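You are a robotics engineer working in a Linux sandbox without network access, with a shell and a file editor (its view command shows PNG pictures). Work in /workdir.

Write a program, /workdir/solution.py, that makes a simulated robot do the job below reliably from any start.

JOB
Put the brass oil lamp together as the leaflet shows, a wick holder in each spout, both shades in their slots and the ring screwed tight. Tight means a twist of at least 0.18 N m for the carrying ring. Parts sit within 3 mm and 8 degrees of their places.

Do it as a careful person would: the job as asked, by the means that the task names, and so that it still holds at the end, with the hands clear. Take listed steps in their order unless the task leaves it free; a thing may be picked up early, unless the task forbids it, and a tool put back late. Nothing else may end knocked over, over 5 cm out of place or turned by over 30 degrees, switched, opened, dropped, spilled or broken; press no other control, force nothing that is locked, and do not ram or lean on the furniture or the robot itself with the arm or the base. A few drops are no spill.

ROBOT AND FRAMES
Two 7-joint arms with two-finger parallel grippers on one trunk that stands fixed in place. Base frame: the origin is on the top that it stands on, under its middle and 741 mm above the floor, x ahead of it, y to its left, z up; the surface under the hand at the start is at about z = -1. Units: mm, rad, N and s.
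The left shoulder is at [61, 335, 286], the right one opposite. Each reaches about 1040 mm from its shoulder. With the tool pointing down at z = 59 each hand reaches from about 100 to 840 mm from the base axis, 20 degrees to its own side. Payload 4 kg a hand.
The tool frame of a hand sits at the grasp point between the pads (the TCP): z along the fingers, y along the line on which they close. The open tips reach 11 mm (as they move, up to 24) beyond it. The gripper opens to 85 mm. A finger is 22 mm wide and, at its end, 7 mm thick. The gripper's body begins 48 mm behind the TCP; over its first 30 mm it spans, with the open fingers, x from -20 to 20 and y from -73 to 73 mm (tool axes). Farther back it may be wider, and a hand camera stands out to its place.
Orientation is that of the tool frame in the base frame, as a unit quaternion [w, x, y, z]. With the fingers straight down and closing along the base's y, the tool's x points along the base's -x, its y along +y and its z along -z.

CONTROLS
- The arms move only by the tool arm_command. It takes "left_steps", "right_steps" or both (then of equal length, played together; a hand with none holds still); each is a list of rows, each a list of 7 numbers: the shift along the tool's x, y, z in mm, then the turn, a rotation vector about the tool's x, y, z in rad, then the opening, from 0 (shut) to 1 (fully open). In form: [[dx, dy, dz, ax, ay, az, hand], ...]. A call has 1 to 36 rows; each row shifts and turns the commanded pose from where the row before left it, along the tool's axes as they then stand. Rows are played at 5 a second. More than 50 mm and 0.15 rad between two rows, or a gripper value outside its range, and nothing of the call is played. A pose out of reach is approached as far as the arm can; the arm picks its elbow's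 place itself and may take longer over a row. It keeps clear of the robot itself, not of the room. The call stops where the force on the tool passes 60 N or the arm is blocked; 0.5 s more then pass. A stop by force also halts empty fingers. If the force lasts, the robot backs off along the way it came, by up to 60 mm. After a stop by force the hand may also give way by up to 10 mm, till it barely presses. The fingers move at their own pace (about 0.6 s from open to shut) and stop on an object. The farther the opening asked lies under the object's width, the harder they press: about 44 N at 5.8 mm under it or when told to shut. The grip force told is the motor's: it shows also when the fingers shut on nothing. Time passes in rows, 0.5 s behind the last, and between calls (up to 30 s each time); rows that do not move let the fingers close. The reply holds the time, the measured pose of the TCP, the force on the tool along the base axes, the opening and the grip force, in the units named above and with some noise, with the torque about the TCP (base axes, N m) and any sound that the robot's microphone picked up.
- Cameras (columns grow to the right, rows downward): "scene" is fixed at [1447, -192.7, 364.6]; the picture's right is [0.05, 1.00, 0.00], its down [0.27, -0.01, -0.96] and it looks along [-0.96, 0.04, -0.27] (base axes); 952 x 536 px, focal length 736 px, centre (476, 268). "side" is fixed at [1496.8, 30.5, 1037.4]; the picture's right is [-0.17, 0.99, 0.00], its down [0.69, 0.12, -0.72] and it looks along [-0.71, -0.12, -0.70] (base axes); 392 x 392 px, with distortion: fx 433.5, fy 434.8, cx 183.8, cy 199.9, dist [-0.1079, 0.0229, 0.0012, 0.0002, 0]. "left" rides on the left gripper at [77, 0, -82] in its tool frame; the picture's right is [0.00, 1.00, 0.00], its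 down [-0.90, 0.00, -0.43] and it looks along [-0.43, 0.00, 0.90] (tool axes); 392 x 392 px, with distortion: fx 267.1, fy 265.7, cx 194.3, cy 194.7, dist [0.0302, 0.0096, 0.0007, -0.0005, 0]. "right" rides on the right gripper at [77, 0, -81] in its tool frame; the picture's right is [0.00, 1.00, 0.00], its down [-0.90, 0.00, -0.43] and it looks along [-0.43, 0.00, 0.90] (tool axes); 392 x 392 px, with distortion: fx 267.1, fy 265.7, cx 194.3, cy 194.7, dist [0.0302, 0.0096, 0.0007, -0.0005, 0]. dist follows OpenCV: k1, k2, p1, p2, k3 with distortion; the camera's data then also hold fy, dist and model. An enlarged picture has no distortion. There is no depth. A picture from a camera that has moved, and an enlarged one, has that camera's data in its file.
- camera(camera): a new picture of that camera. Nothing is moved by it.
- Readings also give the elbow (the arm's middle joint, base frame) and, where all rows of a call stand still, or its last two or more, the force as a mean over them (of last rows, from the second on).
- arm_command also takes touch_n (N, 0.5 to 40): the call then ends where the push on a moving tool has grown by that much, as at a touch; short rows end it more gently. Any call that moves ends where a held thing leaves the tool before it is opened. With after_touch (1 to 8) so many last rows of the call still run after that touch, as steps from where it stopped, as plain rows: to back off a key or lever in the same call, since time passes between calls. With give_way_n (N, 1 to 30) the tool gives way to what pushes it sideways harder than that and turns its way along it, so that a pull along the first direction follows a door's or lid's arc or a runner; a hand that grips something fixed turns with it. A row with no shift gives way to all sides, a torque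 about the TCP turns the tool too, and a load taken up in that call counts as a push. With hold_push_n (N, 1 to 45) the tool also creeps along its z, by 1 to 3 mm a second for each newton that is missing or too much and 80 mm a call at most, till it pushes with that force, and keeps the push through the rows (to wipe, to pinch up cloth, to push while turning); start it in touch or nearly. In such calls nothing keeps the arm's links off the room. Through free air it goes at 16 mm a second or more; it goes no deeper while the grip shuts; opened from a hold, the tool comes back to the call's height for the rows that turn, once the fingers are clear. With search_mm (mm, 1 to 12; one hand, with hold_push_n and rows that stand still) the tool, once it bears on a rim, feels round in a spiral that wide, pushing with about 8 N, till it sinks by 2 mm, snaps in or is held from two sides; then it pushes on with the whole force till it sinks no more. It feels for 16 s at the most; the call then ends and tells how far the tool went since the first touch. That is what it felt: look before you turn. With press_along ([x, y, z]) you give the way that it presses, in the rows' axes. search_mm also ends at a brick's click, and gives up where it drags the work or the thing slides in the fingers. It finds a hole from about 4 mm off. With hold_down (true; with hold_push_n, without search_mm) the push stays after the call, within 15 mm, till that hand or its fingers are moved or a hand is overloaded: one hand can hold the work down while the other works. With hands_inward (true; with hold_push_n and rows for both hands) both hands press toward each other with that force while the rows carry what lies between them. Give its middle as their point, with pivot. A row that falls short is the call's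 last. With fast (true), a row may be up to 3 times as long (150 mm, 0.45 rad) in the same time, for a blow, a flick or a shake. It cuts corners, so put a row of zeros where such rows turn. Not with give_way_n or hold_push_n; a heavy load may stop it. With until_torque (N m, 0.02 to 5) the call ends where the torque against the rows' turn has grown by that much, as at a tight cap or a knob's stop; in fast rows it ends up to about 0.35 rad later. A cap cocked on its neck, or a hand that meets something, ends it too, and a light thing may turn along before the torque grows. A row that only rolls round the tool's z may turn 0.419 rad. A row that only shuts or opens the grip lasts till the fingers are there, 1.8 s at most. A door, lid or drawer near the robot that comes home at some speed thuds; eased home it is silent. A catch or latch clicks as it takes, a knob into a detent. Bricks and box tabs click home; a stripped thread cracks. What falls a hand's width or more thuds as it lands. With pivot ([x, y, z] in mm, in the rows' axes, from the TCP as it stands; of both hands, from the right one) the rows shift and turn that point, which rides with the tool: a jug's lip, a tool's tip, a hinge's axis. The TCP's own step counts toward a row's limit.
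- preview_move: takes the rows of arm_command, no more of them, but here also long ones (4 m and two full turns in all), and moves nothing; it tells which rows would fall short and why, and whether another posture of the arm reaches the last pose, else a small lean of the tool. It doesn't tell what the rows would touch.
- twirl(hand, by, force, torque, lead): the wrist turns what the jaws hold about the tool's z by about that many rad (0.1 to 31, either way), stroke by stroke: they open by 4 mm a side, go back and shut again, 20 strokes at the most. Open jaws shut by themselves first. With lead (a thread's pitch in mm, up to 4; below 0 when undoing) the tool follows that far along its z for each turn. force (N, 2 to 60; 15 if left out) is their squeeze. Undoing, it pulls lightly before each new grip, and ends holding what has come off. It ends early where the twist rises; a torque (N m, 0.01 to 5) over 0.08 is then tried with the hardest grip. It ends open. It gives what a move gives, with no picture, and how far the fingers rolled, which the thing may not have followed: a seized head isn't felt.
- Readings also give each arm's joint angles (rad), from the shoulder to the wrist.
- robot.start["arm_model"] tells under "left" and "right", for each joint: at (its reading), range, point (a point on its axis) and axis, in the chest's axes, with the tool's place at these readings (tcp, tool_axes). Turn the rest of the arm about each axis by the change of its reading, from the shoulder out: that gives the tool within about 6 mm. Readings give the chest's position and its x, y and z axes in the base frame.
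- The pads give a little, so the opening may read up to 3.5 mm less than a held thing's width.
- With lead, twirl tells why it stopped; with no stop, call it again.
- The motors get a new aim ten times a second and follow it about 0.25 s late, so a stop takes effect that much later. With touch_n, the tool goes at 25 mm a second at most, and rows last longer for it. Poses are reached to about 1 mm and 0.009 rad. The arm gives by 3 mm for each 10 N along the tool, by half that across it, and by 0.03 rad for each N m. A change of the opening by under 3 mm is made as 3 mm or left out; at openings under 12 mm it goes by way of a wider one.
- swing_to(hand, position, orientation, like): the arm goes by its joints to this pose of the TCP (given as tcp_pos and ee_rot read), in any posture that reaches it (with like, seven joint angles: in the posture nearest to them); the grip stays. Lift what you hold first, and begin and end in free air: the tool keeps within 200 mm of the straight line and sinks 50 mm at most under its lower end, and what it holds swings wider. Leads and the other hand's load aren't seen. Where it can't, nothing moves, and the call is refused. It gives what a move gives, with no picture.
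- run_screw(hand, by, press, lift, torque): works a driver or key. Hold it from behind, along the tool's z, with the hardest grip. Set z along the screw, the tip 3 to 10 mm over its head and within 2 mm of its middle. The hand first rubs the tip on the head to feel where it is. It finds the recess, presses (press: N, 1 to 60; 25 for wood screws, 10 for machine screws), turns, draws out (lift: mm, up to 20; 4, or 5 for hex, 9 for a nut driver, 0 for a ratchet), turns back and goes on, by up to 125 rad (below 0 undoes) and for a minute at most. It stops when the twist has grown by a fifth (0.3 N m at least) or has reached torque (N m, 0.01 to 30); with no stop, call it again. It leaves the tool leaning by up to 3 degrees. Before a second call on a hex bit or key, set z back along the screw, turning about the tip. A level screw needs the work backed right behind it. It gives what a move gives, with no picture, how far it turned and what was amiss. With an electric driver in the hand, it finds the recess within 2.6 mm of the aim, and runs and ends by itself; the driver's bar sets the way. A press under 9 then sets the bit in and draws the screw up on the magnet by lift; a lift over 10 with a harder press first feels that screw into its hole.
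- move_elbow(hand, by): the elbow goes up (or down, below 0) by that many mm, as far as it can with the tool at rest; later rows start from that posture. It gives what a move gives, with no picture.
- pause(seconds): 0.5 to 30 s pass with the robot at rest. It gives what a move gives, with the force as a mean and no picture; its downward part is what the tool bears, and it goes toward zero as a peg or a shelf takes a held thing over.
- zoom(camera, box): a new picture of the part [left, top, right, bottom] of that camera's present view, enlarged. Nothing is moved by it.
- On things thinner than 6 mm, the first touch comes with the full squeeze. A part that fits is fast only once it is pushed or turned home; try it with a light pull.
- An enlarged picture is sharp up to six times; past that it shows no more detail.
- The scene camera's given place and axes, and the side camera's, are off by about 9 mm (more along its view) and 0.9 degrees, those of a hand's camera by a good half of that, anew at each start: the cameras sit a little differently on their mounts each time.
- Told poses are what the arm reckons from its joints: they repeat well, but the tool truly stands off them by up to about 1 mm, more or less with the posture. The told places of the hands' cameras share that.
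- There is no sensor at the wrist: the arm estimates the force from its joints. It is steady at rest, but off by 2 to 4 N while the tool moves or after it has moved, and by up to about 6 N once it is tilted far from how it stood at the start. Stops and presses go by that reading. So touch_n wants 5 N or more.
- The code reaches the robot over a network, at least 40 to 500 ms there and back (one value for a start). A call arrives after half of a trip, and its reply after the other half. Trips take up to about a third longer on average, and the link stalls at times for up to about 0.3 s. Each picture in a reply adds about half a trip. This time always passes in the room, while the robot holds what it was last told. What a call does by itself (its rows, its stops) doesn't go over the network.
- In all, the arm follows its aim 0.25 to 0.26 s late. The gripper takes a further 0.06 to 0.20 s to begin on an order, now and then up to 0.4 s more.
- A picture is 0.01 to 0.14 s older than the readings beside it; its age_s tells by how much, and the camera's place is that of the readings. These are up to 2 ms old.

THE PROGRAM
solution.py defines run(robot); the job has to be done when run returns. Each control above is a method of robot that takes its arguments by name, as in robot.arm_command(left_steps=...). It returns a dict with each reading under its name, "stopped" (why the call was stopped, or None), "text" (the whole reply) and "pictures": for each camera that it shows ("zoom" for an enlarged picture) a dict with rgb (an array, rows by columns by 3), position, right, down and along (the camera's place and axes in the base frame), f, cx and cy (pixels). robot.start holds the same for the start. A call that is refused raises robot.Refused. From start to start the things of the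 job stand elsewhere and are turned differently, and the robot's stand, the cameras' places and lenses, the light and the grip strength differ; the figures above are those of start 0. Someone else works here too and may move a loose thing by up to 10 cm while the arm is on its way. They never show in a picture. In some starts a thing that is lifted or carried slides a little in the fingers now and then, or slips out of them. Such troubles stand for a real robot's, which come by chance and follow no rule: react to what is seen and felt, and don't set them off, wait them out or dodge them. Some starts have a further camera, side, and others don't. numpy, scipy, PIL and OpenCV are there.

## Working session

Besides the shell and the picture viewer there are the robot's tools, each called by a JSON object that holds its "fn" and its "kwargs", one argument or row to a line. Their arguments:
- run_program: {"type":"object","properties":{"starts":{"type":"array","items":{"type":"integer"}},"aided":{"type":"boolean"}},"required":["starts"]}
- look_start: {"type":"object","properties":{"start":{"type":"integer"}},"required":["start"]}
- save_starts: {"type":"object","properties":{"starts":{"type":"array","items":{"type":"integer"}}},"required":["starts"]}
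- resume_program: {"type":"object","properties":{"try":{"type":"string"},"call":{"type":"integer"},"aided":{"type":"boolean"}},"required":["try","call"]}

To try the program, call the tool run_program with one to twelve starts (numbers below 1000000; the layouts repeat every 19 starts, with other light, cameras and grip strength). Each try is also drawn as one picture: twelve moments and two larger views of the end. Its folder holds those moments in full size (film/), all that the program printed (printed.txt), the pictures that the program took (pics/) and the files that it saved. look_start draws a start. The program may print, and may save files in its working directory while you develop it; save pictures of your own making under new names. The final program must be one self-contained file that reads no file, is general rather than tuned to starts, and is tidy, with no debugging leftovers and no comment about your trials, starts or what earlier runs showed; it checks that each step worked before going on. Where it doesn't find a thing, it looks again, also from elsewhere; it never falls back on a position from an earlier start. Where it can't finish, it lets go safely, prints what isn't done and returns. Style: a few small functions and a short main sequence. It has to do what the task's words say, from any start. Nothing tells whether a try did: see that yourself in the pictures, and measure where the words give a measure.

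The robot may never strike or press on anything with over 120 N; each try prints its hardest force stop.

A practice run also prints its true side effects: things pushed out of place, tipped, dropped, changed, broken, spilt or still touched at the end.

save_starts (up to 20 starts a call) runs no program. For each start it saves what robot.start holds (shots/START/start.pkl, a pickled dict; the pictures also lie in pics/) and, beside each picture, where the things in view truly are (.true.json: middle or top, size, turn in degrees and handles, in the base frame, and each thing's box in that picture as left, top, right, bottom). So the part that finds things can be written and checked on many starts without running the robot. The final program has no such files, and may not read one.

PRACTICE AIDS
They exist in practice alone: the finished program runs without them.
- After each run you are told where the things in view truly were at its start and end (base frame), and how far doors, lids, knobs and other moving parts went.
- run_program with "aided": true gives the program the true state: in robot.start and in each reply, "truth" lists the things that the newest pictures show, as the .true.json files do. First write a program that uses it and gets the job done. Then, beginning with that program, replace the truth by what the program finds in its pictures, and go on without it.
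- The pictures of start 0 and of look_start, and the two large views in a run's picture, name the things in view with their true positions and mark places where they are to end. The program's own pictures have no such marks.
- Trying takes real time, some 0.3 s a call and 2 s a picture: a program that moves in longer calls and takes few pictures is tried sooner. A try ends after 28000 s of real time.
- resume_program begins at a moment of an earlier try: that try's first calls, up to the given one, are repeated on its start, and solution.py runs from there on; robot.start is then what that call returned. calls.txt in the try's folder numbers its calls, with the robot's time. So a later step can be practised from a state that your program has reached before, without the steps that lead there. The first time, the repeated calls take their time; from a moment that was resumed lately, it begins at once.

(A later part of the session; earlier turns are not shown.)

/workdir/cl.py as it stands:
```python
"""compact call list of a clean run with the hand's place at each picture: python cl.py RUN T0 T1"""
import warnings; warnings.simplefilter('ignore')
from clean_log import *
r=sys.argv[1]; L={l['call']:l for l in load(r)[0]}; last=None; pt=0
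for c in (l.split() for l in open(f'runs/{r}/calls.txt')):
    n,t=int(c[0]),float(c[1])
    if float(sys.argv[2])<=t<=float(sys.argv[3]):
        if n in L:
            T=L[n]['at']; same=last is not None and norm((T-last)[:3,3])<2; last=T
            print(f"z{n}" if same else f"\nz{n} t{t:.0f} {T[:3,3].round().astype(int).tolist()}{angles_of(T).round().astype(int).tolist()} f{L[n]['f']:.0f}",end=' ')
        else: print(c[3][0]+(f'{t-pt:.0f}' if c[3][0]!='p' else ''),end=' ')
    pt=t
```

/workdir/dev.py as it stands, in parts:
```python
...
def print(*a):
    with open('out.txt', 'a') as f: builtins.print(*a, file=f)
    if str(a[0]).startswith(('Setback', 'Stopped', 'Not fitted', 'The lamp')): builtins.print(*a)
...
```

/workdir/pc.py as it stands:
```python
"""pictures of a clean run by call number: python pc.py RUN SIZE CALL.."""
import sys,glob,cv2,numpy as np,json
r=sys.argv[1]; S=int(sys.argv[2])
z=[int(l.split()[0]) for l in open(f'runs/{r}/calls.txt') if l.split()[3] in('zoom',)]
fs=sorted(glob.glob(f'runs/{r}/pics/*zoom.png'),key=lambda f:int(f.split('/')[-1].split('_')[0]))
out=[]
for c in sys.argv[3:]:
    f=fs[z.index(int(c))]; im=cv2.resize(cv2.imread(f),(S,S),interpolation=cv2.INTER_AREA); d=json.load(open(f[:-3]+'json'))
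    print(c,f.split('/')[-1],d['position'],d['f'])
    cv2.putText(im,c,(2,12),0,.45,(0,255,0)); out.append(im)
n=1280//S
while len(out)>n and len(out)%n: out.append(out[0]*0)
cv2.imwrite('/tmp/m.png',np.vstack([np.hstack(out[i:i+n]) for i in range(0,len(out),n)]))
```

{"fn": "run_program", "kwargs": {
  "starts": [142,144,145,147,148,150,151,152,153,154,159,177]
}}

```text
start 142: the program ran to its end; ended at 1299 s after 796 calls; force stops 0; side effects: none; picture: runs/052_start142/film.png
truly, at the start (base frame, mm): lamp foot middle [239.0, -187.0, 102.0], turned 139.0 degrees; vase turning middle [445.0, -166.0, 18.0], turned -39.0 degrees; ball turning middle [516.0, -239.0, 7.0], turned 24.0 degrees; oil font middle [578.0, -393.0, 15.0], turned 73.0 degrees; wick holder middle [356.0, 83.0, 16.0], turned 107.0 degrees; wick holder middle [273.0, -32.0, 16.0], turned -74.0 degrees; wick holder middle [257.0, 129.0, 16.0], turned 9.0 degrees; wick holder middle [319.0, 57.0, 16.0], turned -72.0 degrees; font cover middle [592.0, -220.0, 4.0], turned 82.0 degrees; shade arm middle [706.0, -316.0, 3.0], turned 155.0 degrees; lamp shade middle [238.0, 39.0, 37.0], turned 132.0 degrees; lamp shade middle [190.0, 92.0, 37.0], turned 132.0 degrees; spool turning middle [378.0, 46.0, 17.0], turned -148.0 degrees; wooden collar middle [470.0, -72.0, 3.0], turned -27.0 degrees; carrying ring middle [181.0, 213.0, 5.0], turned -146.0 degrees; oil lamp leaflet middle [418.0, -603.0, 130.0], turned 131.0 degrees
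truly, at the end (base frame, mm): lamp foot middle [239.0, -188.0, 102.0], turned 139.0 degrees; vase turning middle [238.0, -189.0, 40.0], turned -96.0 degrees; ball turning middle [238.0, -189.0, 71.0], turned -21.0 degrees; oil font middle [238.0, -188.0, 99.0], turned -43.0 degrees; wick holder middle [236.0, -127.0, 118.0], turned 110.0 degrees; wick holder middle [301.0, -186.0, 118.0], turned -70.0 degrees; wick holder middle [177.0, -191.0, 118.0], turned -69.0 degrees; font cover middle [239.0, -188.0, 124.0], turned 83.0 degrees; shade arm middle [239.0, -188.0, 137.0], turned 138.0 degrees; lamp shade middle [185.0, -140.0, 167.0], turned 138.0 degrees; lamp shade middle [292.0, -236.0, 167.0], turned 138.0 degrees; spool turning middle [238.0, -188.0, 163.0], turned 170.0 degrees; wooden collar middle [238.0, -188.0, 189.0], turned -22.0 degrees; carrying ring middle [239.0, -188.0, 222.0], turned 84.0 degrees; oil lamp leaflet middle [418.0, -603.0, 130.0], turned 131.0 degrees
Setback: the shade arm is not in the hand.
The lamp is put together.

start 144: the program ran to its end; ended at 1064 s after 792 calls; force stops 0; side effects: none; picture: runs/052_start144/film.png
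truly, at the start (base frame, mm): lamp foot middle [360.0, -185.0, 98.0], turned -44.0 degrees; vase turning middle [521.0, -54.0, 14.0], turned -6.0 degrees; ball turning middle [307.0, 127.0, 3.0], turned -48.0 degrees; oil font middle [568.0, -262.0, 11.0], turned 118.0 degrees; wick holder middle [152.0, 226.0, 11.0], turned 129.0 degrees; wick holder middle [409.0, -41.0, 11.0], turned 172.0 degrees; wick holder middle [232.0, 194.0, 11.0], turned 138.0 degrees; wick holder middle [365.0, 164.0, 11.0], turned 34.0 degrees; font cover middle [622.0, -156.0, 0.0], turned -131.0 degrees; shade arm middle [745.0, -184.0, -1.0], turned 139.0 degrees; lamp shade middle [230.0, 90.0, 32.0], turned 151.0 degrees; lamp shade middle [166.0, 125.0, 32.0], turned 151.0 degrees; spool turning middle [301.0, -39.0, 13.0], turned -33.0 degrees; wooden collar middle [172.0, -174.0, -1.0], turned 138.0 degrees; carrying ring middle [388.0, 97.0, 1.0], turned 2.0 degrees; oil lamp leaflet middle [523.0, -511.0, 125.0], turned 140.0 degrees
truly, at the end (base frame, mm): lamp foot middle [361.0, -184.0, 98.0], turned -44.0 degrees; vase turning middle [361.0, -184.0, 36.0], turned -22.0 degrees; ball turning middle [360.0, -185.0, 67.0], turned -17.0 degrees; oil font middle [361.0, -184.0, 95.0], turned 136.0 degrees; wick holder middle [424.0, -183.0, 113.0], turned 113.0 degrees; wick holder middle [299.0, -186.0, 113.0], turned 170.0 degrees; wick holder middle [363.0, -247.0, 113.0], turned 140.0 degrees; wick holder middle [360.0, -122.0, 113.0], turned 35.0 degrees; font cover middle [360.0, -185.0, 120.0], turned -131.0 degrees; shade arm middle [361.0, -185.0, 133.0], turned 136.0 degrees; lamp shade middle [310.0, -135.0, 162.0], turned 136.0 degrees; lamp shade middle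 [412.0, -235.0, 162.0], turned 136.0 degrees; spool turning middle [361.0, -185.0, 159.0], turned -46.0 degrees; wooden collar middle [361.0, -185.0, 184.0], turned 123.0 degrees; carrying ring middle [361.0, -184.0, 218.0], turned 79.0 degrees; oil lamp leaflet middle [523.0, -511.0, 125.0], turned 140.0 degrees
The lamp is put together.

start 145: the program ran to its end; ended at 1089 s after 821 calls; force stops 0; side effects: none; picture: runs/052_start145/film.png
truly, at the start (base frame, mm): lamp foot middle [429.0, -133.0, 101.0], turned 129.0 degrees; vase turning middle [593.0, -163.0, 17.0], turned -92.0 degrees; ball turning middle [341.0, -39.0, 6.0], turned -130.0 degrees; oil font middle [514.0, -301.0, 14.0], turned 73.0 degrees; wick holder middle [247.0, 158.0, 14.0], turned 153.0 degrees; wick holder middle [262.0, 235.0, 14.0], turned 163.0 degrees; wick holder middle [245.0, -45.0, 14.0], turned -132.0 degrees; wick holder middle [322.0, -101.0, 14.0], turned -42.0 degrees; font cover middle [706.0, -280.0, 3.0], turned 47.0 degrees; shade arm middle [565.0, -411.0, 2.0], turned 43.0 degrees; lamp shade middle [389.0, 80.0, 35.0], turned 131.0 degrees; lamp shade middle [342.0, 134.0, 35.0], turned 131.0 degrees; spool turning middle [345.0, -288.0, 16.0], turned -173.0 degrees; wooden collar middle [124.0, 255.0, 2.0], turned 79.0 degrees; carrying ring middle [177.0, 126.0, 4.0], turned 62.0 degrees; oil lamp leaflet middle [299.0, -520.0, 129.0], turned 133.0 degrees
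truly, at the end (base frame, mm): lamp foot middle [429.0, -134.0, 101.0], turned 129.0 degrees; vase turning middle [430.0, -134.0, 39.0], turned -121.0 degrees; ball turning middle [430.0, -133.0, 70.0], turned -139.0 degrees; oil font middle [429.0, -134.0, 98.0], turned 129.0 degrees; wick holder middle [368.0, -129.0, 116.0], turned 151.0 degrees; wick holder middle [423.0, -195.0, 116.0], turned 161.0 degrees; wick holder middle [435.0, -72.0, 116.0], turned -156.0 degrees; wick holder middle [490.0, -140.0, 116.0], turned -71.0 degrees; font cover middle [429.0, -134.0, 123.0], turned 27.0 degrees; shade arm middle [429.0, -134.0, 136.0], turned 130.0 degrees; lamp shade middle [475.0, -188.0, 165.0], turned 130.0 degrees; lamp shade middle [383.0, -78.0, 165.0], turned 130.0 degrees; spool turning middle [429.0, -134.0, 162.0], turned -178.0 degrees; wooden collar middle [430.0, -134.0, 188.0], turned 73.0 degrees; carrying ring middle [429.0, -134.0, 221.0], turned -101.0 degrees; oil lamp leaflet middle [299.0, -520.0, 129.0], turned 133.0 degrees
Setback: the carrying ring is not in the hand.
The lamp is put together.

start 147: the program ran to its end; ended at 1003 s after 792 calls; force stops 0; side effects: none; picture: runs/052_start147/film.png
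truly, at the start (base frame, mm): lamp foot middle [326.0, -198.0, 95.0], turned 120.0 degrees; vase turning middle [366.0, -368.0, 11.0], turned 66.0 degrees; ball turning middle [344.0, -58.0, 0.0], turned -69.0 degrees; oil font middle [460.0, -525.0, 8.0], turned 62.0 degrees; wick holder middle [253.0, -6.0, 9.0], turned -124.0 degrees; wick holder middle [115.0, 227.0, 9.0], turned 77.0 degrees; wick holder middle [272.0, -91.0, 9.0], turned 5.0 degrees; wick holder middle [189.0, -179.0, 9.0], turned -88.0 degrees; font cover middle [445.0, -345.0, -3.0], turned -176.0 degrees; shade arm middle [562.0, -266.0, -4.0], turned 121.0 degrees; lamp shade middle [223.0, 65.0, 30.0], turned 128.0 degrees; lamp shade middle [179.0, 122.0, 30.0], turned 128.0 degrees; spool turning middle [221.0, -246.0, 10.0], turned 24.0 degrees; wooden collar middle [268.0, 106.0, -4.0], turned 23.0 degrees; carrying ring middle [342.0, 27.0, -2.0], turned 9.0 degrees; oil lamp leaflet middle [229.0, -583.0, 123.0], turned 129.0 degrees
truly, at the end (base frame, mm): lamp foot middle [328.0, -199.0, 95.0], turned 120.0 degrees; vase turning middle [329.0, -199.0, 33.0], turned 92.0 degrees; ball turning middle [328.0, -199.0, 64.0], turned -53.0 degrees; oil font middle [329.0, -199.0, 92.0], turned 120.0 degrees; wick holder middle [268.0, -183.0, 111.0], turned -106.0 degrees; wick holder middle [344.0, -139.0, 111.0], turned 79.0 degrees; wick holder middle [389.0, -215.0, 111.0], turned 35.0 degrees; wick holder middle [313.0, -259.0, 111.0], turned -107.0 degrees; font cover middle [328.0, -199.0, 117.0], turned -174.0 degrees; shade arm middle [328.0, -199.0, 130.0], turned 121.0 degrees; lamp shade middle [293.0, -137.0, 160.0], turned 120.0 degrees; lamp shade middle [365.0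, -262.0, 160.0], turned 120.0 degrees; spool turning middle [327.0, -199.0, 156.0], turned 24.0 degrees; wooden collar middle [328.0, -198.0, 182.0], turned 38.0 degrees; carrying ring middle [328.0, -199.0, 215.0], turned -120.0 degrees; oil lamp leaflet middle [229.0, -583.0, 123.0], turned 129.0 degrees
The lamp is put together.

start 148: the program ran to its end; ended at 1066 s after 725 calls; force stops 0; side effects: none; picture: runs/052_start148/film.png
truly, at the start (base frame, mm): lamp foot middle [426.0, -154.0, 99.0], turned 142.0 degrees; vase turning middle [840.0, -209.0, 15.0], turned 154.0 degrees; ball turning middle [374.0, -27.0, 4.0], turned 29.0 degrees; oil font middle [601.0, -230.0, 12.0], turned 146.0 degrees; wick holder middle [277.0, -200.0, 13.0], turned 74.0 degrees; wick holder middle [49.0, 197.0, 13.0], turned 160.0 degrees; wick holder middle [161.0, -169.0, 13.0], turned 130.0 degrees; wick holder middle [125.0, -58.0, 13.0], turned -22.0 degrees; font cover middle [635.0, -68.0, 1.0], turned -37.0 degrees; shade arm middle [768.0, -319.0, 0.0], turned -42.0 degrees; lamp shade middle [289.0, 5.0, 34.0], turned 143.0 degrees; lamp shade middle [232.0, 48.0, 34.0], turned 143.0 degrees; spool turning middle [201.0, 166.0, 14.0], turned -18.0 degrees; wooden collar middle [511.0, 59.0, 0.0], turned 104.0 degrees; carrying ring middle [334.0, 114.0, 2.0], turned -133.0 degrees; oil lamp leaflet middle [405.0, -464.0, 127.0], turned 153.0 degrees
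truly, at the end (base frame, mm): lamp foot middle [427.0, -155.0, 99.0], turned 142.0 degrees; vase turning middle [427.0, -155.0, 37.0], turned 119.0 degrees; ball turning middle [427.0, -155.0, 68.0], turned 35.0 degrees; oil font middle [427.0, -155.0, 96.0], turned 142.0 degrees; wick holder middle [365.0, -163.0, 115.0], turned 84.0 degrees; wick holder middle [419.0, -94.0, 115.0], turned 122.0 degrees; wick holder middle [488.0, -148.0, 115.0], turned 148.0 degrees; wick holder middle [435.0, -217.0, 115.0], turned 2.0 degrees; font cover middle [427.0, -155.0, 121.0], turned -30.0 degrees; shade arm middle [426.0, -154.0, 134.0], turned -39.0 degrees; lamp shade middle [370.0, -110.0, 164.0], turned 141.0 degrees; lamp shade middle [482.0, -199.0, 164.0], turned 142.0 degrees; spool turning middle [426.0, -155.0, 160.0], turned -12.0 degrees; wooden collar middle [427.0, -155.0, 186.0], turned 110.0 degrees; carrying ring middle [427.0, -155.0, 219.0], turned 80.0 degrees; oil lamp leaflet middle [405.0, -464.0, 127.0], turned 153.0 degrees
The lamp is put together.

start 150: the program ran to its end; ended at 4493 s after 4055 calls; force stops 2, the hardest at 130 N; side effects: none; picture: runs/052_start150/film.png
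truly, at the start (base frame, mm): lamp foot middle [270.0, -77.0, 98.0], turned 159.0 degrees; vase turning middle [361.0, -193.0, 14.0], turned -48.0 degrees; ball turning middle [423.0, -156.0, 3.0], turned 62.0 degrees; oil font middle [643.0, -335.0, 11.0], turned 124.0 degrees; wick holder middle [39.0, 229.0, 12.0], turned 168.0 degrees; wick holder middle [413.0, -51.0, 12.0], turned -90.0 degrees; wick holder middle [153.0, 221.0, 12.0], turned 96.0 degrees; wick holder middle [336.0, 182.0, 12.0], turned 4.0 degrees; font cover middle [491.0, -242.0, 0.0], turned 45.0 degrees; shade arm middle [642.0, -120.0, -1.0], turned -6.0 degrees; lamp shade middle [191.0, 111.0, 33.0], turned 136.0 degrees; lamp shade middle [139.0, 161.0, 33.0], turned 136.0 degrees; spool turning middle [485.0, -37.0, 13.0], turned -138.0 degrees; wooden collar middle [152.0, 318.0, -1.0], turned -70.0 degrees; carrying ring middle [291.0, 213.0, 1.0], turned 146.0 degrees; oil lamp leaflet middle [424.0, -469.0, 126.0], turned 146.0 degrees
truly, at the end (base frame, mm): lamp foot middle [212.0, -140.0, 98.0], turned 159.0 degrees; vase turning middle [212.0, -140.0, 36.0], turned -176.0 degrees; ball turning middle [211.0, -141.0, 67.0], turned 22.0 degrees; oil font middle [212.0, -140.0, 95.0], turned -23.0 degrees; wick holder middle [188.0, -82.0, 114.0], turned 88.0 degrees; wick holder middle [154.0, -163.0, 114.0], turned -156.0 degrees; wick holder middle [236.0, -198.0, 114.0], turned 167.0 degrees; wick holder middle [269.0, -117.0, 114.0], turned 23.0 degrees; font cover middle [212.0, -140.0, 120.0], turned 22.0 degrees; shade arm middle [212.0, -140.0, 133.0], turned -22.0 degrees; lamp shade middle [254.0, -158.0, 162.0], turned 158.0 degrees; lamp shade middle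 [145.0, -114.0, 162.0], turned 158.0 degrees; spool turning middle [211.0, -140.0, 159.0], turned -131.0 degrees; wooden collar middle [211.0, -140.0, 185.0], turned -48.0 degrees; carrying ring middle [212.0, -140.0, 218.0], turned 109.0 degrees; oil lamp leaflet middle [424.0, -469.0, 126.0], turned 146.0 degrees
Setback: the vase does not sit in its place.
Setback: the left hand did not get through.
Setback: the shade is not in the hand.
Setback: the shade does not sit in its place.
Not fitted: shade.

start 151: the program ran to its end; ended at 960 s after 790 calls; force stops 0; side effects: none; picture: runs/052_start151/film.png
truly, at the start (base frame, mm): lamp foot middle [378.0, -207.0, 102.0], turned 107.0 degrees; vase turning middle [496.0, -354.0, 18.0], turned 163.0 degrees; ball turning middle [302.0, 9.0, 7.0], turned -153.0 degrees; oil font middle [549.0, -494.0, 15.0], turned 81.0 degrees; wick holder middle [304.0, 116.0, 16.0], turned -46.0 degrees; wick holder middle [328.0, -57.0, 16.0], turned -111.0 degrees; wick holder middle [236.0, -223.0, 16.0], turned -74.0 degrees; wick holder middle [281.0, -77.0, 16.0], turned -113.0 degrees; font cover middle [583.0, -201.0, 4.0], turned -90.0 degrees; shade arm middle [727.0, -432.0, 3.0], turned 167.0 degrees; lamp shade middle [221.0, 67.0, 37.0], turned 158.0 degrees; lamp shade middle [155.0, 95.0, 37.0], turned 158.0 degrees; spool turning middle [249.0, 159.0, 17.0], turned 7.0 degrees; wooden collar middle [473.0, -86.0, 3.0], turned -144.0 degrees; carrying ring middle [390.0, 14.0, 5.0], turned 30.0 degrees; oil lamp leaflet middle [331.0, -597.0, 130.0], turned 139.0 degrees
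truly, at the end (base frame, mm): lamp foot middle [349.0, -299.0, 102.0], turned 108.0 degrees; vase turning middle [350.0, -300.0, 40.0], turned 133.0 degrees; ball turning middle [349.0, -298.0, 71.0], turned -118.0 degrees; oil font middle [350.0, -299.0, 99.0], turned 108.0 degrees; wick holder middle [378.0, -243.0, 118.0], turned -75.0 degrees; wick holder middle [294.0, -271.0, 118.0], turned -152.0 degrees; wick holder middle [405.0, -327.0, 118.0], turned -84.0 degrees; wick holder middle [321.0, -354.0, 118.0], turned -141.0 degrees; font cover middle [348.0, -299.0, 124.0], turned -87.0 degrees; shade arm middle [349.0, -299.0, 137.0], turned 108.0 degrees; lamp shade middle [327.0, -231.0, 167.0], turned 108.0 degrees; lamp shade middle [371.0, -367.0, 167.0], turned 108.0 degrees; spool turning middle [350.0, -299.0, 163.0], turned 28.0 degrees; wooden collar middle [350.0, -299.0, 189.0], turned -138.0 degrees; carrying ring middle [349.0, -299.0, 222.0], turned 54.0 degrees; oil lamp leaflet middle [331.0, -597.0, 130.0], turned 139.0 degrees
Setback: the lamp is not where it was.
The lamp is put together.

start 152: the program ran to its end; ended at 1074 s after 799 calls; force stops 0; side effects: none; picture: runs/052_start152/film.png
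truly, at the start (base frame, mm): lamp foot middle [407.0, -155.0, 101.0], turned 144.0 degrees; vase turning middle [583.0, -25.0, 17.0], turned 152.0 degrees; ball turning middle [317.0, -40.0, 6.0], turned -113.0 degrees; oil font middle [690.0, -364.0, 14.0], turned -143.0 degrees; wick holder middle [161.0, -184.0, 15.0], turned -129.0 degrees; wick holder middle [537.0, -231.0, 15.0], turned -129.0 degrees; wick holder middle [459.0, 63.0, 15.0], turned -48.0 degrees; wick holder middle [330.0, -213.0, 15.0], turned 72.0 degrees; font cover middle [440.0, 6.0, 3.0], turned -46.0 degrees; shade arm middle [816.0, -222.0, 2.0], turned -7.0 degrees; lamp shade middle [279.0, 65.0, 36.0], turned 164.0 degrees; lamp shade middle [210.0, 85.0, 36.0], turned 164.0 degrees; spool turning middle [300.0, 143.0, 16.0], turned -132.0 degrees; wooden collar middle [82.0, -39.0, 2.0], turned 155.0 degrees; carrying ring middle [388.0, 69.0, 4.0], turned -34.0 degrees; oil lamp leaflet middle [563.0, -509.0, 129.0], turned 147.0 degrees
truly, at the end (base frame, mm): lamp foot middle [407.0, -154.0, 101.0], turned 144.0 degrees; vase turning middle [407.0, -154.0, 39.0], turned 144.0 degrees; ball turning middle [407.0, -155.0, 70.0], turned -134.0 degrees; oil font middle [407.0, -154.0, 98.0], turned 144.0 degrees; wick holder middle [397.0, -93.0, 117.0], turned -132.0 degrees; wick holder middle [345.0, -163.0, 117.0], turned -138.0 degrees; wick holder middle [417.0, -216.0, 117.0], turned -36.0 degrees; wick holder middle [469.0, -144.0, 117.0], turned -58.0 degrees; font cover middle [407.0, -155.0, 123.0], turned -36.0 degrees; shade arm middle [407.0, -154.0, 136.0], turned -35.0 degrees; lamp shade middle [348.0, -112.0, 166.0], turned 145.0 degrees; lamp shade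 middle [465.0, -195.0, 166.0], turned 145.0 degrees; spool turning middle [408.0, -154.0, 162.0], turned -138.0 degrees; wooden collar middle [408.0, -154.0, 188.0], turned -133.0 degrees; carrying ring middle [407.0, -154.0, 221.0], turned -99.0 degrees; oil lamp leaflet middle [563.0, -509.0, 129.0], turned 147.0 degrees
Setback: the hand did not get to the font cover.
The lamp is put together.

start 153: the program ran to its end; ended at 1201 s after 860 calls; force stops 0; side effects: none; picture: runs/052_start153/film.png
truly, at the start (base frame, mm): lamp foot middle [171.0, -132.0, 102.0], turned 90.0 degrees; vase turning middle [-2.0, -217.0, 18.0], turned -51.0 degrees; ball turning middle [198.0, 316.0, 7.0], turned 62.0 degrees; oil font middle [177.0, -419.0, 15.0], turned -84.0 degrees; wick holder middle [78.0, -53.0, 15.0], turned -162.0 degrees; wick holder middle [191.0, 261.0, 15.0], turned -110.0 degrees; wick holder middle [165.0, -2.0, 15.0], turned -158.0 degrees; font cover middle [286.0, -476.0, 4.0], turned 133.0 degrees; shade arm middle [315.0, -223.0, 3.0], turned -93.0 degrees; lamp shade middle [172.0, 85.0, 36.0], turned 107.0 degrees; lamp shade middle [152.0, 154.0, 36.0], turned 107.0 degrees; spool turning middle [244.0, 238.0, 17.0], turned 154.0 degrees; wooden collar middle [279.0, -53.0, 3.0], turned 21.0 degrees; carrying ring middle [305.0, 317.0, 5.0], turned -137.0 degrees
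truly, at the end (base frame, mm): lamp foot middle [170.0, -132.0, 102.0], turned 90.0 degrees; vase turning middle [169.0, -132.0, 40.0], turned -52.0 degrees; ball turning middle [170.0, -133.0, 71.0], turned 48.0 degrees; oil font middle [171.0, -133.0, 99.0], turned -89.0 degrees; wick holder middle [214.0, -89.0, 117.0], turned -146.0 degrees; wick holder middle [127.0, -177.0, 117.0], turned -38.0 degrees; wick holder middle [215.0, -176.0, 117.0], turned 176.0 degrees; wick holder middle [126.0, -89.0, 117.0], turned 11.0 degrees; font cover middle [170.0, -132.0, 123.0], turned 134.0 degrees; shade arm middle [170.0, -133.0, 136.0], turned -90.0 degrees; lamp shade middle [171.0, -204.0, 166.0], turned 90.0 degrees; lamp shade middle [169.0, -61.0, 166.0], turned 91.0 degrees; spool turning middle [171.0, -132.0, 162.0], turned -176.0 degrees; wooden collar middle [170.0, -132.0, 188.0], turned 19.0 degrees; carrying ring middle [170.0, -132.0, 222.0], turned -156.0 degrees
Setback: the shade arm is not in the hand.
The lamp is put together.

start 154: the program ran to its end; ended at 1012 s after 826 calls; force stops 0; side effects: none; picture: runs/052_start154/film.png
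truly, at the start (base frame, mm): lamp foot middle [434.0, -124.0, 98.0], turned -150.0 degrees; vase turning middle [804.0, -241.0, 14.0], turned -95.0 degrees; ball turning middle [282.0, 196.0, 3.0], turned 18.0 degrees; oil font middle [637.0, -129.0, 11.0], turned -38.0 degrees; wick holder middle [557.0, 26.0, 12.0], turned 52.0 degrees; wick holder middle [271.0, 269.0, 12.0], turned 36.0 degrees; wick holder middle [352.0, 4.0, 12.0], turned -91.0 degrees; wick holder middle [259.0, -124.0, 12.0], turned -14.0 degrees; font cover middle [410.0, 120.0, 0.0], turned 151.0 degrees; shade arm middle [706.0, -35.0, -1.0], turned 158.0 degrees; lamp shade middle [301.0, 89.0, 33.0], turned 147.0 degrees; lamp shade middle [241.0, 129.0, 33.0], turned 147.0 degrees; spool turning middle [253.0, -186.0, 13.0], turned 145.0 degrees; wooden collar middle [184.0, 299.0, -1.0], turned 160.0 degrees; carrying ring middle [498.0, 82.0, 1.0], turned 176.0 degrees; shade block middle [271.0, 109.0, 1.0], turned 147.0 degrees
truly, at the end (base frame, mm): lamp foot middle [434.0, -123.0, 98.0], turned -150.0 degrees; vase turning middle [434.0, -124.0, 36.0], turned -122.0 degrees; ball turning middle [433.0, -123.0, 67.0], turned 68.0 degrees; oil font middle [434.0, -123.0, 95.0], turned 31.0 degrees; wick holder middle [374.0, -108.0, 113.0], turned 51.0 degrees; wick holder middle [450.0, -63.0, 113.0], turned 35.0 degrees; wick holder middle [420.0, -183.0, 114.0], turned -87.0 degrees; wick holder middle [495.0, -138.0, 113.0], turned 13.0 degrees; font cover middle [434.0, -124.0, 120.0], turned 167.0 degrees; shade arm middle [434.0, -123.0, 133.0], turned -150.0 degrees; lamp shade middle [496.0, -87.0, 162.0], turned -150.0 degrees; lamp shade middle [371.0, -159.0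, 162.0], turned -149.0 degrees; spool turning middle [434.0, -123.0, 159.0], turned 145.0 degrees; wooden collar middle [434.0, -123.0, 185.0], turned 145.0 degrees; carrying ring middle [434.0, -123.0, 218.0], turned -38.0 degrees; oil lamp leaflet middle [644.0, -453.0, 126.0], turned 141.0 degrees
Setback: the right hand did not get through.
Setback: the shade arm is not in the hand.
The lamp is put together.

start 159: the program ran to its end; ended at 1104 s after 888 calls; force stops 0; side effects: none; picture: runs/052_start159/film.png
truly, at the start (base frame, mm): lamp foot middle [535.0, -120.0, 97.0], turned -65.0 degrees; vase turning middle [361.0, -16.0, 13.0], turned -75.0 degrees; ball turning middle [394.0, 64.0, 2.0], turned 101.0 degrees; oil font middle [666.0, -237.0, 10.0], turned -150.0 degrees; wick holder middle [66.0, 40.0, 11.0], turned 30.0 degrees; wick holder middle [222.0, 67.0, 11.0], turned 63.0 degrees; wick holder middle [319.0, 74.0, 11.0], turned 77.0 degrees; wick holder middle [213.0, -52.0, 11.0], turned -129.0 degrees; font cover middle [467.0, 149.0, -1.0], turned 89.0 degrees; shade arm middle [578.0, -363.0, -2.0], turned -62.0 degrees; lamp shade middle [253.0, 142.0, 32.0], turned 138.0 degrees; lamp shade middle [199.0, 190.0, 32.0], turned 138.0 degrees; spool turning middle [405.0, -71.0, 12.0], turned 25.0 degrees; wooden collar middle [88.0, 242.0, -2.0], turned -8.0 degrees; carrying ring middle [364.0, 166.0, 0.0], turned -29.0 degrees; oil lamp leaflet middle [415.0, -500.0, 125.0], turned 141.0 degrees
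truly, at the end (base frame, mm): lamp foot middle [535.0, -120.0, 97.0], turned -65.0 degrees; vase turning middle [536.0, -121.0, 35.0], turned -90.0 degrees; ball turning middle [536.0, -121.0, 66.0], turned 143.0 degrees; oil font middle [536.0, -119.0, 94.0], turned -66.0 degrees; wick holder middle [477.0, -97.0, 112.0], turned 130.0 degrees; wick holder middle [558.0, -61.0, 112.0], turned 53.0 degrees; wick holder middle [594.0, -141.0, 113.0], turned 87.0 degrees; wick holder middle [514.0, -178.0, 113.0], turned -160.0 degrees; font cover middle [536.0, -120.0, 119.0], turned 85.0 degrees; shade arm middle [536.0, -119.0, 132.0], turned -66.0 degrees; lamp shade middle [565.0, -185.0, 161.0], turned 115.0 degrees; lamp shade middle [506.0, -54.0, 161.0], turned 114.0 degrees; spool turning middle [535.0, -120.0, 158.0], turned 19.0 degrees; wooden collar middle [536.0, -120.0, 184.0], turned -29.0 degrees; carrying ring middle [535.0, -120.0, 217.0], turned -121.0 degrees; oil lamp leaflet middle [415.0, -500.0, 125.0], turned 141.0 degrees
Setback: the ball is not in the hand.
Setback: the right hand did not get through.
The lamp is put together.

start 177: the program ran to its end; ended at 1230 s after 803 calls; force stops 0; side effects: none; picture: runs/052_start177/film.png
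truly, at the start (base frame, mm): lamp foot middle [364.0, -155.0, 97.0], turned -36.0 degrees; vase turning middle [577.0, -18.0, 13.0], turned -81.0 degrees; ball turning middle [6.0, 123.0, 2.0], turned -93.0 degrees; oil font middle [670.0, -306.0, 10.0], turned 38.0 degrees; wick holder middle [91.0, -48.0, -1.0], turned 164.0 degrees; wick holder middle [290.0, -24.0, 10.0], turned 58.0 degrees; wick holder middle [454.0, -65.0, 10.0], turned 57.0 degrees; wick holder middle [326.0, 166.0, 10.0], turned -43.0 degrees; font cover middle [502.0, -242.0, -1.0], turned 10.0 degrees; shade arm middle [697.0, -123.0, -2.0], turned -20.0 degrees; lamp shade middle [263.0, 64.0, 31.0], turned 144.0 degrees; lamp shade middle [205.0, 106.0, 31.0], turned 144.0 degrees; spool turning middle [389.0, 6.0, 12.0], turned 145.0 degrees; wooden collar middle [35.0, 182.0, -2.0], turned 38.0 degrees; carrying ring middle [260.0, 198.0, 0.0], turned 164.0 degrees; oil lamp leaflet middle [458.0, -507.0, 124.0], turned 149.0 degrees
truly, at the end (base frame, mm): lamp foot middle [365.0, -154.0, 97.0], turned -36.0 degrees; vase turning middle [366.0, -155.0, 35.0], turned -97.0 degrees; ball turning middle [364.0, -154.0, 66.0], turned -130.0 degrees; oil font middle [364.0, -154.0, 94.0], turned -35.0 degrees; wick holder middle [303.0, -165.0, 112.0], turned -38.0 degrees; wick holder middle [426.0, -143.0, 112.0], turned 57.0 degrees; wick holder middle [375.0, -215.0, 112.0], turned 51.0 degrees; wick holder middle [353.0, -94.0, 112.0], turned -61.0 degrees; font cover middle [365.0, -154.0, 118.0], turned 4.0 degrees; shade arm middle [365.0, -155.0, 131.0], turned -36.0 degrees; lamp shade middle [422.0, -197.0, 161.0], turned 144.0 degrees; lamp shade middle [307.0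, -112.0, 161.0], turned 144.0 degrees; spool turning middle [364.0, -155.0, 157.0], turned 138.0 degrees; wooden collar middle [364.0, -155.0, 183.0], turned 17.0 degrees; carrying ring middle [365.0, -154.0, 217.0], turned 88.0 degrees; oil lamp leaflet middle [458.0, -507.0, 124.0], turned 149.0 degrees
The lamp is put together.
```

```bash
cd /workdir; python cl.py 052_start150 100 330 | cut -c1-170
```

```text
a2 s4 p p p a2 p a2 p a2 p a2 p a2 p a1 m2 
z94 t118 [399, -154, 69][-135, 55] f509 p a1 p a2 a2 a2 p p a3 p a2 
z106 t132 [329, -34, 253][-121, 55] f635 z107 p a4 a4 a7 a2 a1 p a2 
z116 t152 [302, -35, 88][-121, 55] f772 p p a2 p a2 p a2 p a1 a1 
z127 t162 [401, -82, 360][-51, 15] f1597 p p a3 p a1 a1 
z134 t168 [243, 44, 360][-58, 15] f1607 p p a3 p a1 a1 
z141 t174 [154, -138, 360][-78, 15] f1595 p p a3 p a1 a1 
z148 t180 [353, -184, 360][-60, 15] f1605 p p a3 p a1 a1 
z155 t185 [353, 19, 360][-46, 15] f1599 p p a2 p a1 a1 
z162 t191 [156, -25, 360][-75, 15] f1603 p p a3 p a1 a1 
z169 t197 [242, -209, 360][-71, 15] f1601 a1 z171 z172 z173 p p a3 a1 
z178 t204 [372, -209, 360][-61, 15] f271 z179 z180 z181 z182 p p p a2 p a2 p a2 p a1 
z193 t216 [319, -44, 67][-135, 55] f507 p a1 p a3 a1 a2 p p a3 a2 p p a3 a1 
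z208 t234 [275, -98, 360][-125, 54] f271 z209 z210 z211 z212 p p a3 p a3 p a1 a1 
z221 t245 [405, -98, 360][-51, 15] f271 z222 p p a3 a1 
z227 t251 [541, -5, 361][-35, 15] f1290 p p a3 p a1 a1 
z234 t256 [383, 123, 360][-33, 15] f1195 p p a3 p a1 a1 
z241 t261 [294, -59, 360][-59, 15] f1230 p p p a2 p a2 p a2 p a1 
z252 t279 [377, -6, 87][-176, -29] f497 p a1 p a3 a1 a2 p p a2 p a2 p a2 
z266 t294 [274, -102, 252][-125, 54] f637 z267 p a4 a4 a7 a2 a2 p a2 
z276 t316 [244, -93, 87][-125, 55] f775 m4 p p p a3 
z282 t326 [421, -95, 65][-90, 54] f614 p a1 p 
```

View /workdir/runs/052_start150/film.png

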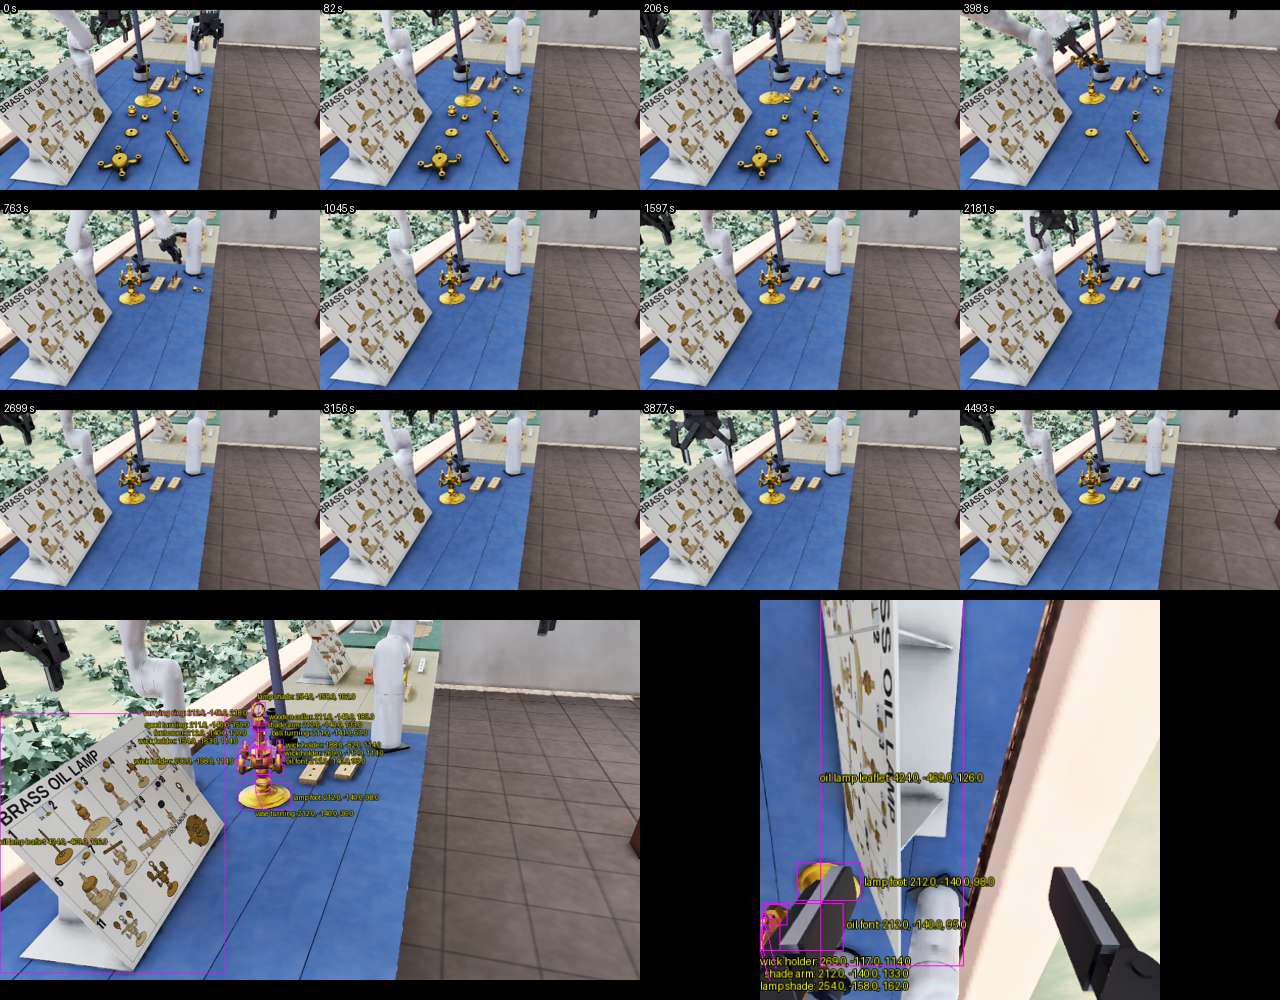

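```bash
cd /workdir; python cl.py 052_start150 985 1330 | cut -c1-170
```

```text
a6 a1 a3 a3 a1 a1 a5 a1 a3 a3 a1 a1 a9 a1 a1 a2 a3 a1 a1 a1 a1 a1 a2 a1 p a2 p p a2 p p p p p p a2 p a3 p a1 a1 
z827 t1051 [162, 236, 361][80, 15] f1075 p p a3 p a1 a1 
z834 t1056 [75, 54, 361][88, 15] f995 p p a2 p a1 a1 
z841 t1061 [272, 8, 361][58, 15] f1002 p p a3 a1 
z846 t1077 [270, 157, 361][66, 15] f1041 p p p p p p p p p p a2 p a1 a1 
z861 t1084 [24, 102, 361][95, 15] f1000 p p a3 p a1 a1 
z868 t1089 [220, 57, 361][67, 15] f994 p p p a3 p a2 p a1 
z877 t1106 [193, 111, 132][136, 1] f466 p a1 p a3 a1 a2 a1 p p a3 p a1 a2 
z891 t1120 [192, 113, 362][136, 0] f271 z892 z893 z894 z895 p p a2 p a3 p a1 a1 
z904 t1136 [411, 18, 362][45, 15] f1064 p p a3 p a1 a1 
z911 t1141 [253, 145, 361][68, 15] f1071 p p a3 p a1 a1 
z918 t1147 [164, -38, 361][71, 15] f987 p p p a3 p a1 p a1 
z927 t1164 [140, 163, 132][136, -1] f466 p a1 p a3 a1 a2 p p a2 p a2 
z939 t1178 [158, -117, 221][159, 0] f500 z940 p a2 a1 a1 a1 a2 a2 
z948 t1186 [146, -113, 186][158, 0] f499 a1 p a2 
z952 t1190 [147, -113, 261][158, 0] f669 p p a2 p a2 p a2 a2 
z961 t1200 [342, -142, 361][34, 15] f1140 p p p a3 p a2 p a2 p a1 
z972 t1210 [250, 49, 82][-45, 40] f450 p a1 p a2 a1 a2 p p a2 p a2 p a2 p a2 
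z988 t1226 [282, -170, 220][-21, -45] f469 z989 p a1 a1 a1 a1 a2 a2 
z997 t1235 [280, -170, 182][-22, -45] f473 a1 p a2 
z1001 t1239 [319, -185, 239][-22, -45] f604 p p a2 p a2 p a2 a1 
z1010 t1249 [341, -142, 361][34, 15] f1078 p p a2 p a1 a1 
z1017 t1255 [184, -15, 361][69, 15] f1110 p p a3 p a1 a1 p p a2 p a2 a1 p p a3 p a1 a1 
z1036 t1272 [292, -40, 361][51, 15] f1111 p p a3 p a1 a1 p p a2 p a2 a1 
z1049 t1284 [181, -268, 361][28, 15] f962 a2 z1051 z1052 z1053 z1054 z1055 z1056 p p a3 a1 
z1061 t1294 [311, -268, 361][14, 15] f271 z1062 z1063 z1064 z1065 z1066 z1067 z1068 z1069 p p a2 p a1 a1 
z1076 t1304 [153, -141, 360][64, 15] f271 z1077 z1078 z1079 z1080 z1081 p p a3 p a1 a1 
z1088 t1315 [65, -324, 362][64, 14] f271 z1089 z1090 s4 p a4 
z1094 t1323 [427, 152, 380][5, 22] f271 z1095 p a3 
z1098 t1327 [234, 203, 379][61, -1] f271 z1099 z1100 z1101 
```

```bash
cd /workdir; sed -n 986,1002p runs/052_start150/calls.txt | cut -d' ' -f1,2,4 | tr '\n' ';'; echo; sed -n 104,117p runs/052_start150/calls.txt | cut -d' ' -f1,2,4 | tr '\n' ';'; python pc.py 052_start150 320 972 988 989 997 1001 1017 1036 1049 106 107 116 178 >/dev/null
```

```text
986 1224.7 preview_move;987 1226.4 arm_command;988 1226.5 zoom;989 1226.8 zoom;990 1227.5 preview_move;991 1228.8 arm_command;992 1229.6 arm_command;993 1230.5 arm_command;994 1231.3 arm_command;995 1233.0 arm_command;996 1235.2 arm_command;997 1235.4 zoom;998 1236.7 arm_command;999 1236.9 preview_move;1000 1238.7 arm_command;1001 1239.0 zoom;1002 1240.3 preview_move;
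104 129.5 preview_move;105 131.5 arm_command;106 131.7 zoom;107 132.6 zoom;108 133.6 preview_move;109 137.1 arm_command;110 140.6 arm_command;111 147.6 arm_command;112 149.3 arm_command;113 150.3 arm_command;114 150.5 preview_move;115 152.3 arm_command;116 152.5 zoom;117 153.2 preview_move;
```

View /tmp/m.png

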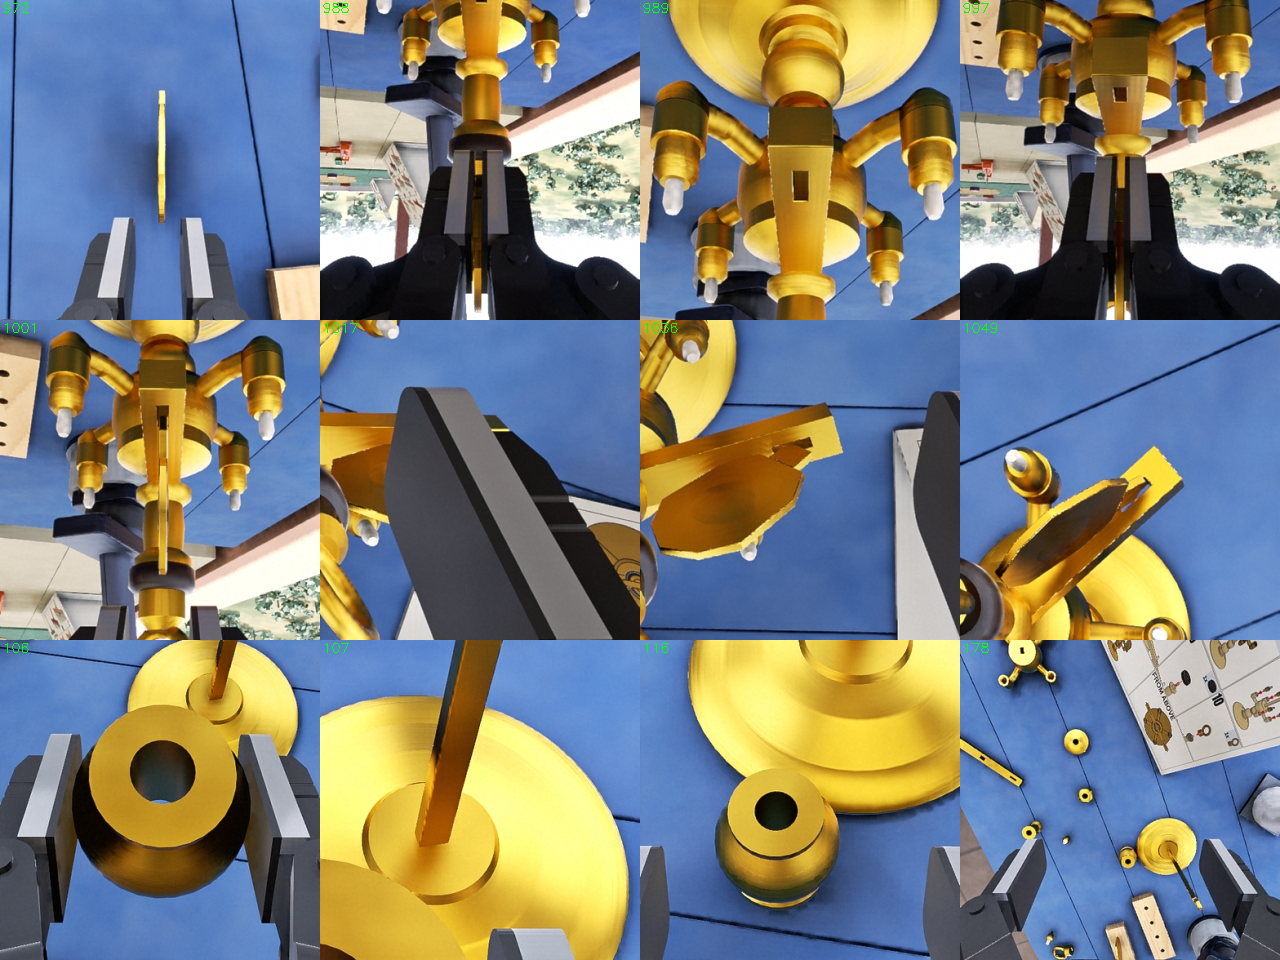

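```bash
cd /workdir; sed -n 193,208p runs/052_start150/calls.txt | cut -d' ' -f1,2,4 | tr '\n' ';'; cat > solution.py <<'EOF'
def run(robot):
    for l in robot.start["text"].split("\n"):
        if not l.startswith(("chest",)):
            print(l[:250])
EOF
cp solution.py probe_text.py
```

```text
193 216.2 zoom;194 216.6 preview_move;195 217.8 arm_command;196 218.0 preview_move;197 220.6 arm_command;198 221.9 arm_command;199 223.9 arm_command;200 224.2 preview_move;201 224.4 preview_move;202 227.6 arm_command;203 229.4 arm_command;204 229.6 preview_move;205 229.8 preview_move;206 232.8 arm_command;207 234.0 arm_command;208 234.2 zoom;
```

{"fn": "resume_program", "kwargs": {
  "try": "052_start150",
  "call": 202
}}

```text
start 150: the program ran to its end; ended at 228 s after 0 calls; force stops 0; side effects: none; picture: runs/053_start150/film.png
truly, at the start (base frame, mm): lamp foot middle [270.0, -77.0, 98.0], turned 159.0 degrees; vase turning middle [361.0, -193.0, 14.0], turned -48.0 degrees; ball turning middle [423.0, -156.0, 3.0], turned 62.0 degrees; oil font middle [643.0, -335.0, 11.0], turned 124.0 degrees; wick holder middle [39.0, 229.0, 12.0], turned 168.0 degrees; wick holder middle [413.0, -51.0, 12.0], turned -90.0 degrees; wick holder middle [153.0, 221.0, 12.0], turned 96.0 degrees; wick holder middle [336.0, 182.0, 12.0], turned 4.0 degrees; font cover middle [491.0, -242.0, 0.0], turned 45.0 degrees; shade arm middle [642.0, -120.0, -1.0], turned -6.0 degrees; lamp shade middle [191.0, 111.0, 33.0], turned 136.0 degrees; lamp shade middle [139.0, 161.0, 33.0], turned 136.0 degrees; spool turning middle [485.0, -37.0, 13.0], turned -138.0 degrees; wooden collar middle [152.0, 318.0, -1.0], turned -70.0 degrees; carrying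 ring middle [291.0, 213.0, 1.0], turned 146.0 degrees; oil lamp leaflet middle [424.0, -469.0, 126.0], turned 146.0 degrees
truly, at the end (base frame, mm): lamp foot middle [211.0, -140.0, 98.0], turned 160.0 degrees; vase turning middle [416.0, -40.0, 13.0], turned 92.0 degrees; ball turning middle [423.0, -156.0, 3.0], turned 62.0 degrees; oil font middle [643.0, -335.0, 11.0], turned 124.0 degrees; wick holder middle [39.0, 229.0, 12.0], turned 168.0 degrees; wick holder middle [468.0, -18.0, 2.0], turned 9.0 degrees; wick holder middle [153.0, 221.0, 12.0], turned 96.0 degrees; wick holder middle [336.0, 182.0, 12.0], turned 4.0 degrees; font cover middle [491.0, -242.0, 0.0], turned 45.0 degrees; shade arm middle [642.0, -120.0, -1.0], turned -6.0 degrees; lamp shade middle [191.0, 111.0, 33.0], turned 136.0 degrees; lamp shade middle [139.0, 161.0, 33.0], turned 136.0 degrees; spool turning middle [486.0, -37.0, 13.0], turned -139.0 degrees; wooden collar middle [152.0, 318.0, -1.0], turned -70.0 degrees; carrying ring middle [291.0, 213.0, 1.0], turned 146.0 degrees; wick board middle [133.0, 44.0, 1.0], turned 140.0 degrees
t: 227.6
left_tcp_pos: [274.9, -98.3, 167.2]
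left_ee_rot: [-0.406, -0.407, 0.79, -0.212]
left_ft_force: [-1.2, -2.0, 0.3]
left_moment: [0.17, -0.27, 0.01]
left_grip_width: 0.0
left_grip_force: 16.4
left_joint angles: [0.25, 0.726, -0.443, 1.918, -0.963, 0.846, 2.367]
left_elbow: [330.1, 267.1, 601.9]
right_tcp_pos: [380.4, -559.8, 378.9]
right_ee_rot: [0.0, 0.966, -0.258, -0.001]
right_ft_force: [0.5, 1.3, 0.7]
right_moment: [-0.09, 0.09, -0.09]
right_grip_width: 0.0
right_grip_force: 16.7
right_joint angles: [-0.649, 0.194, -0.031, 1.408, 0.007, 1.541, 0.096]
right_elbow: [121.0, -383.1, 699.0]
left joints allow a turn about the tool's z of: [2.618, -5.585]
stopped in row 14 (left hand): the held thing left the tool; the commanded pose is now the measured one
```

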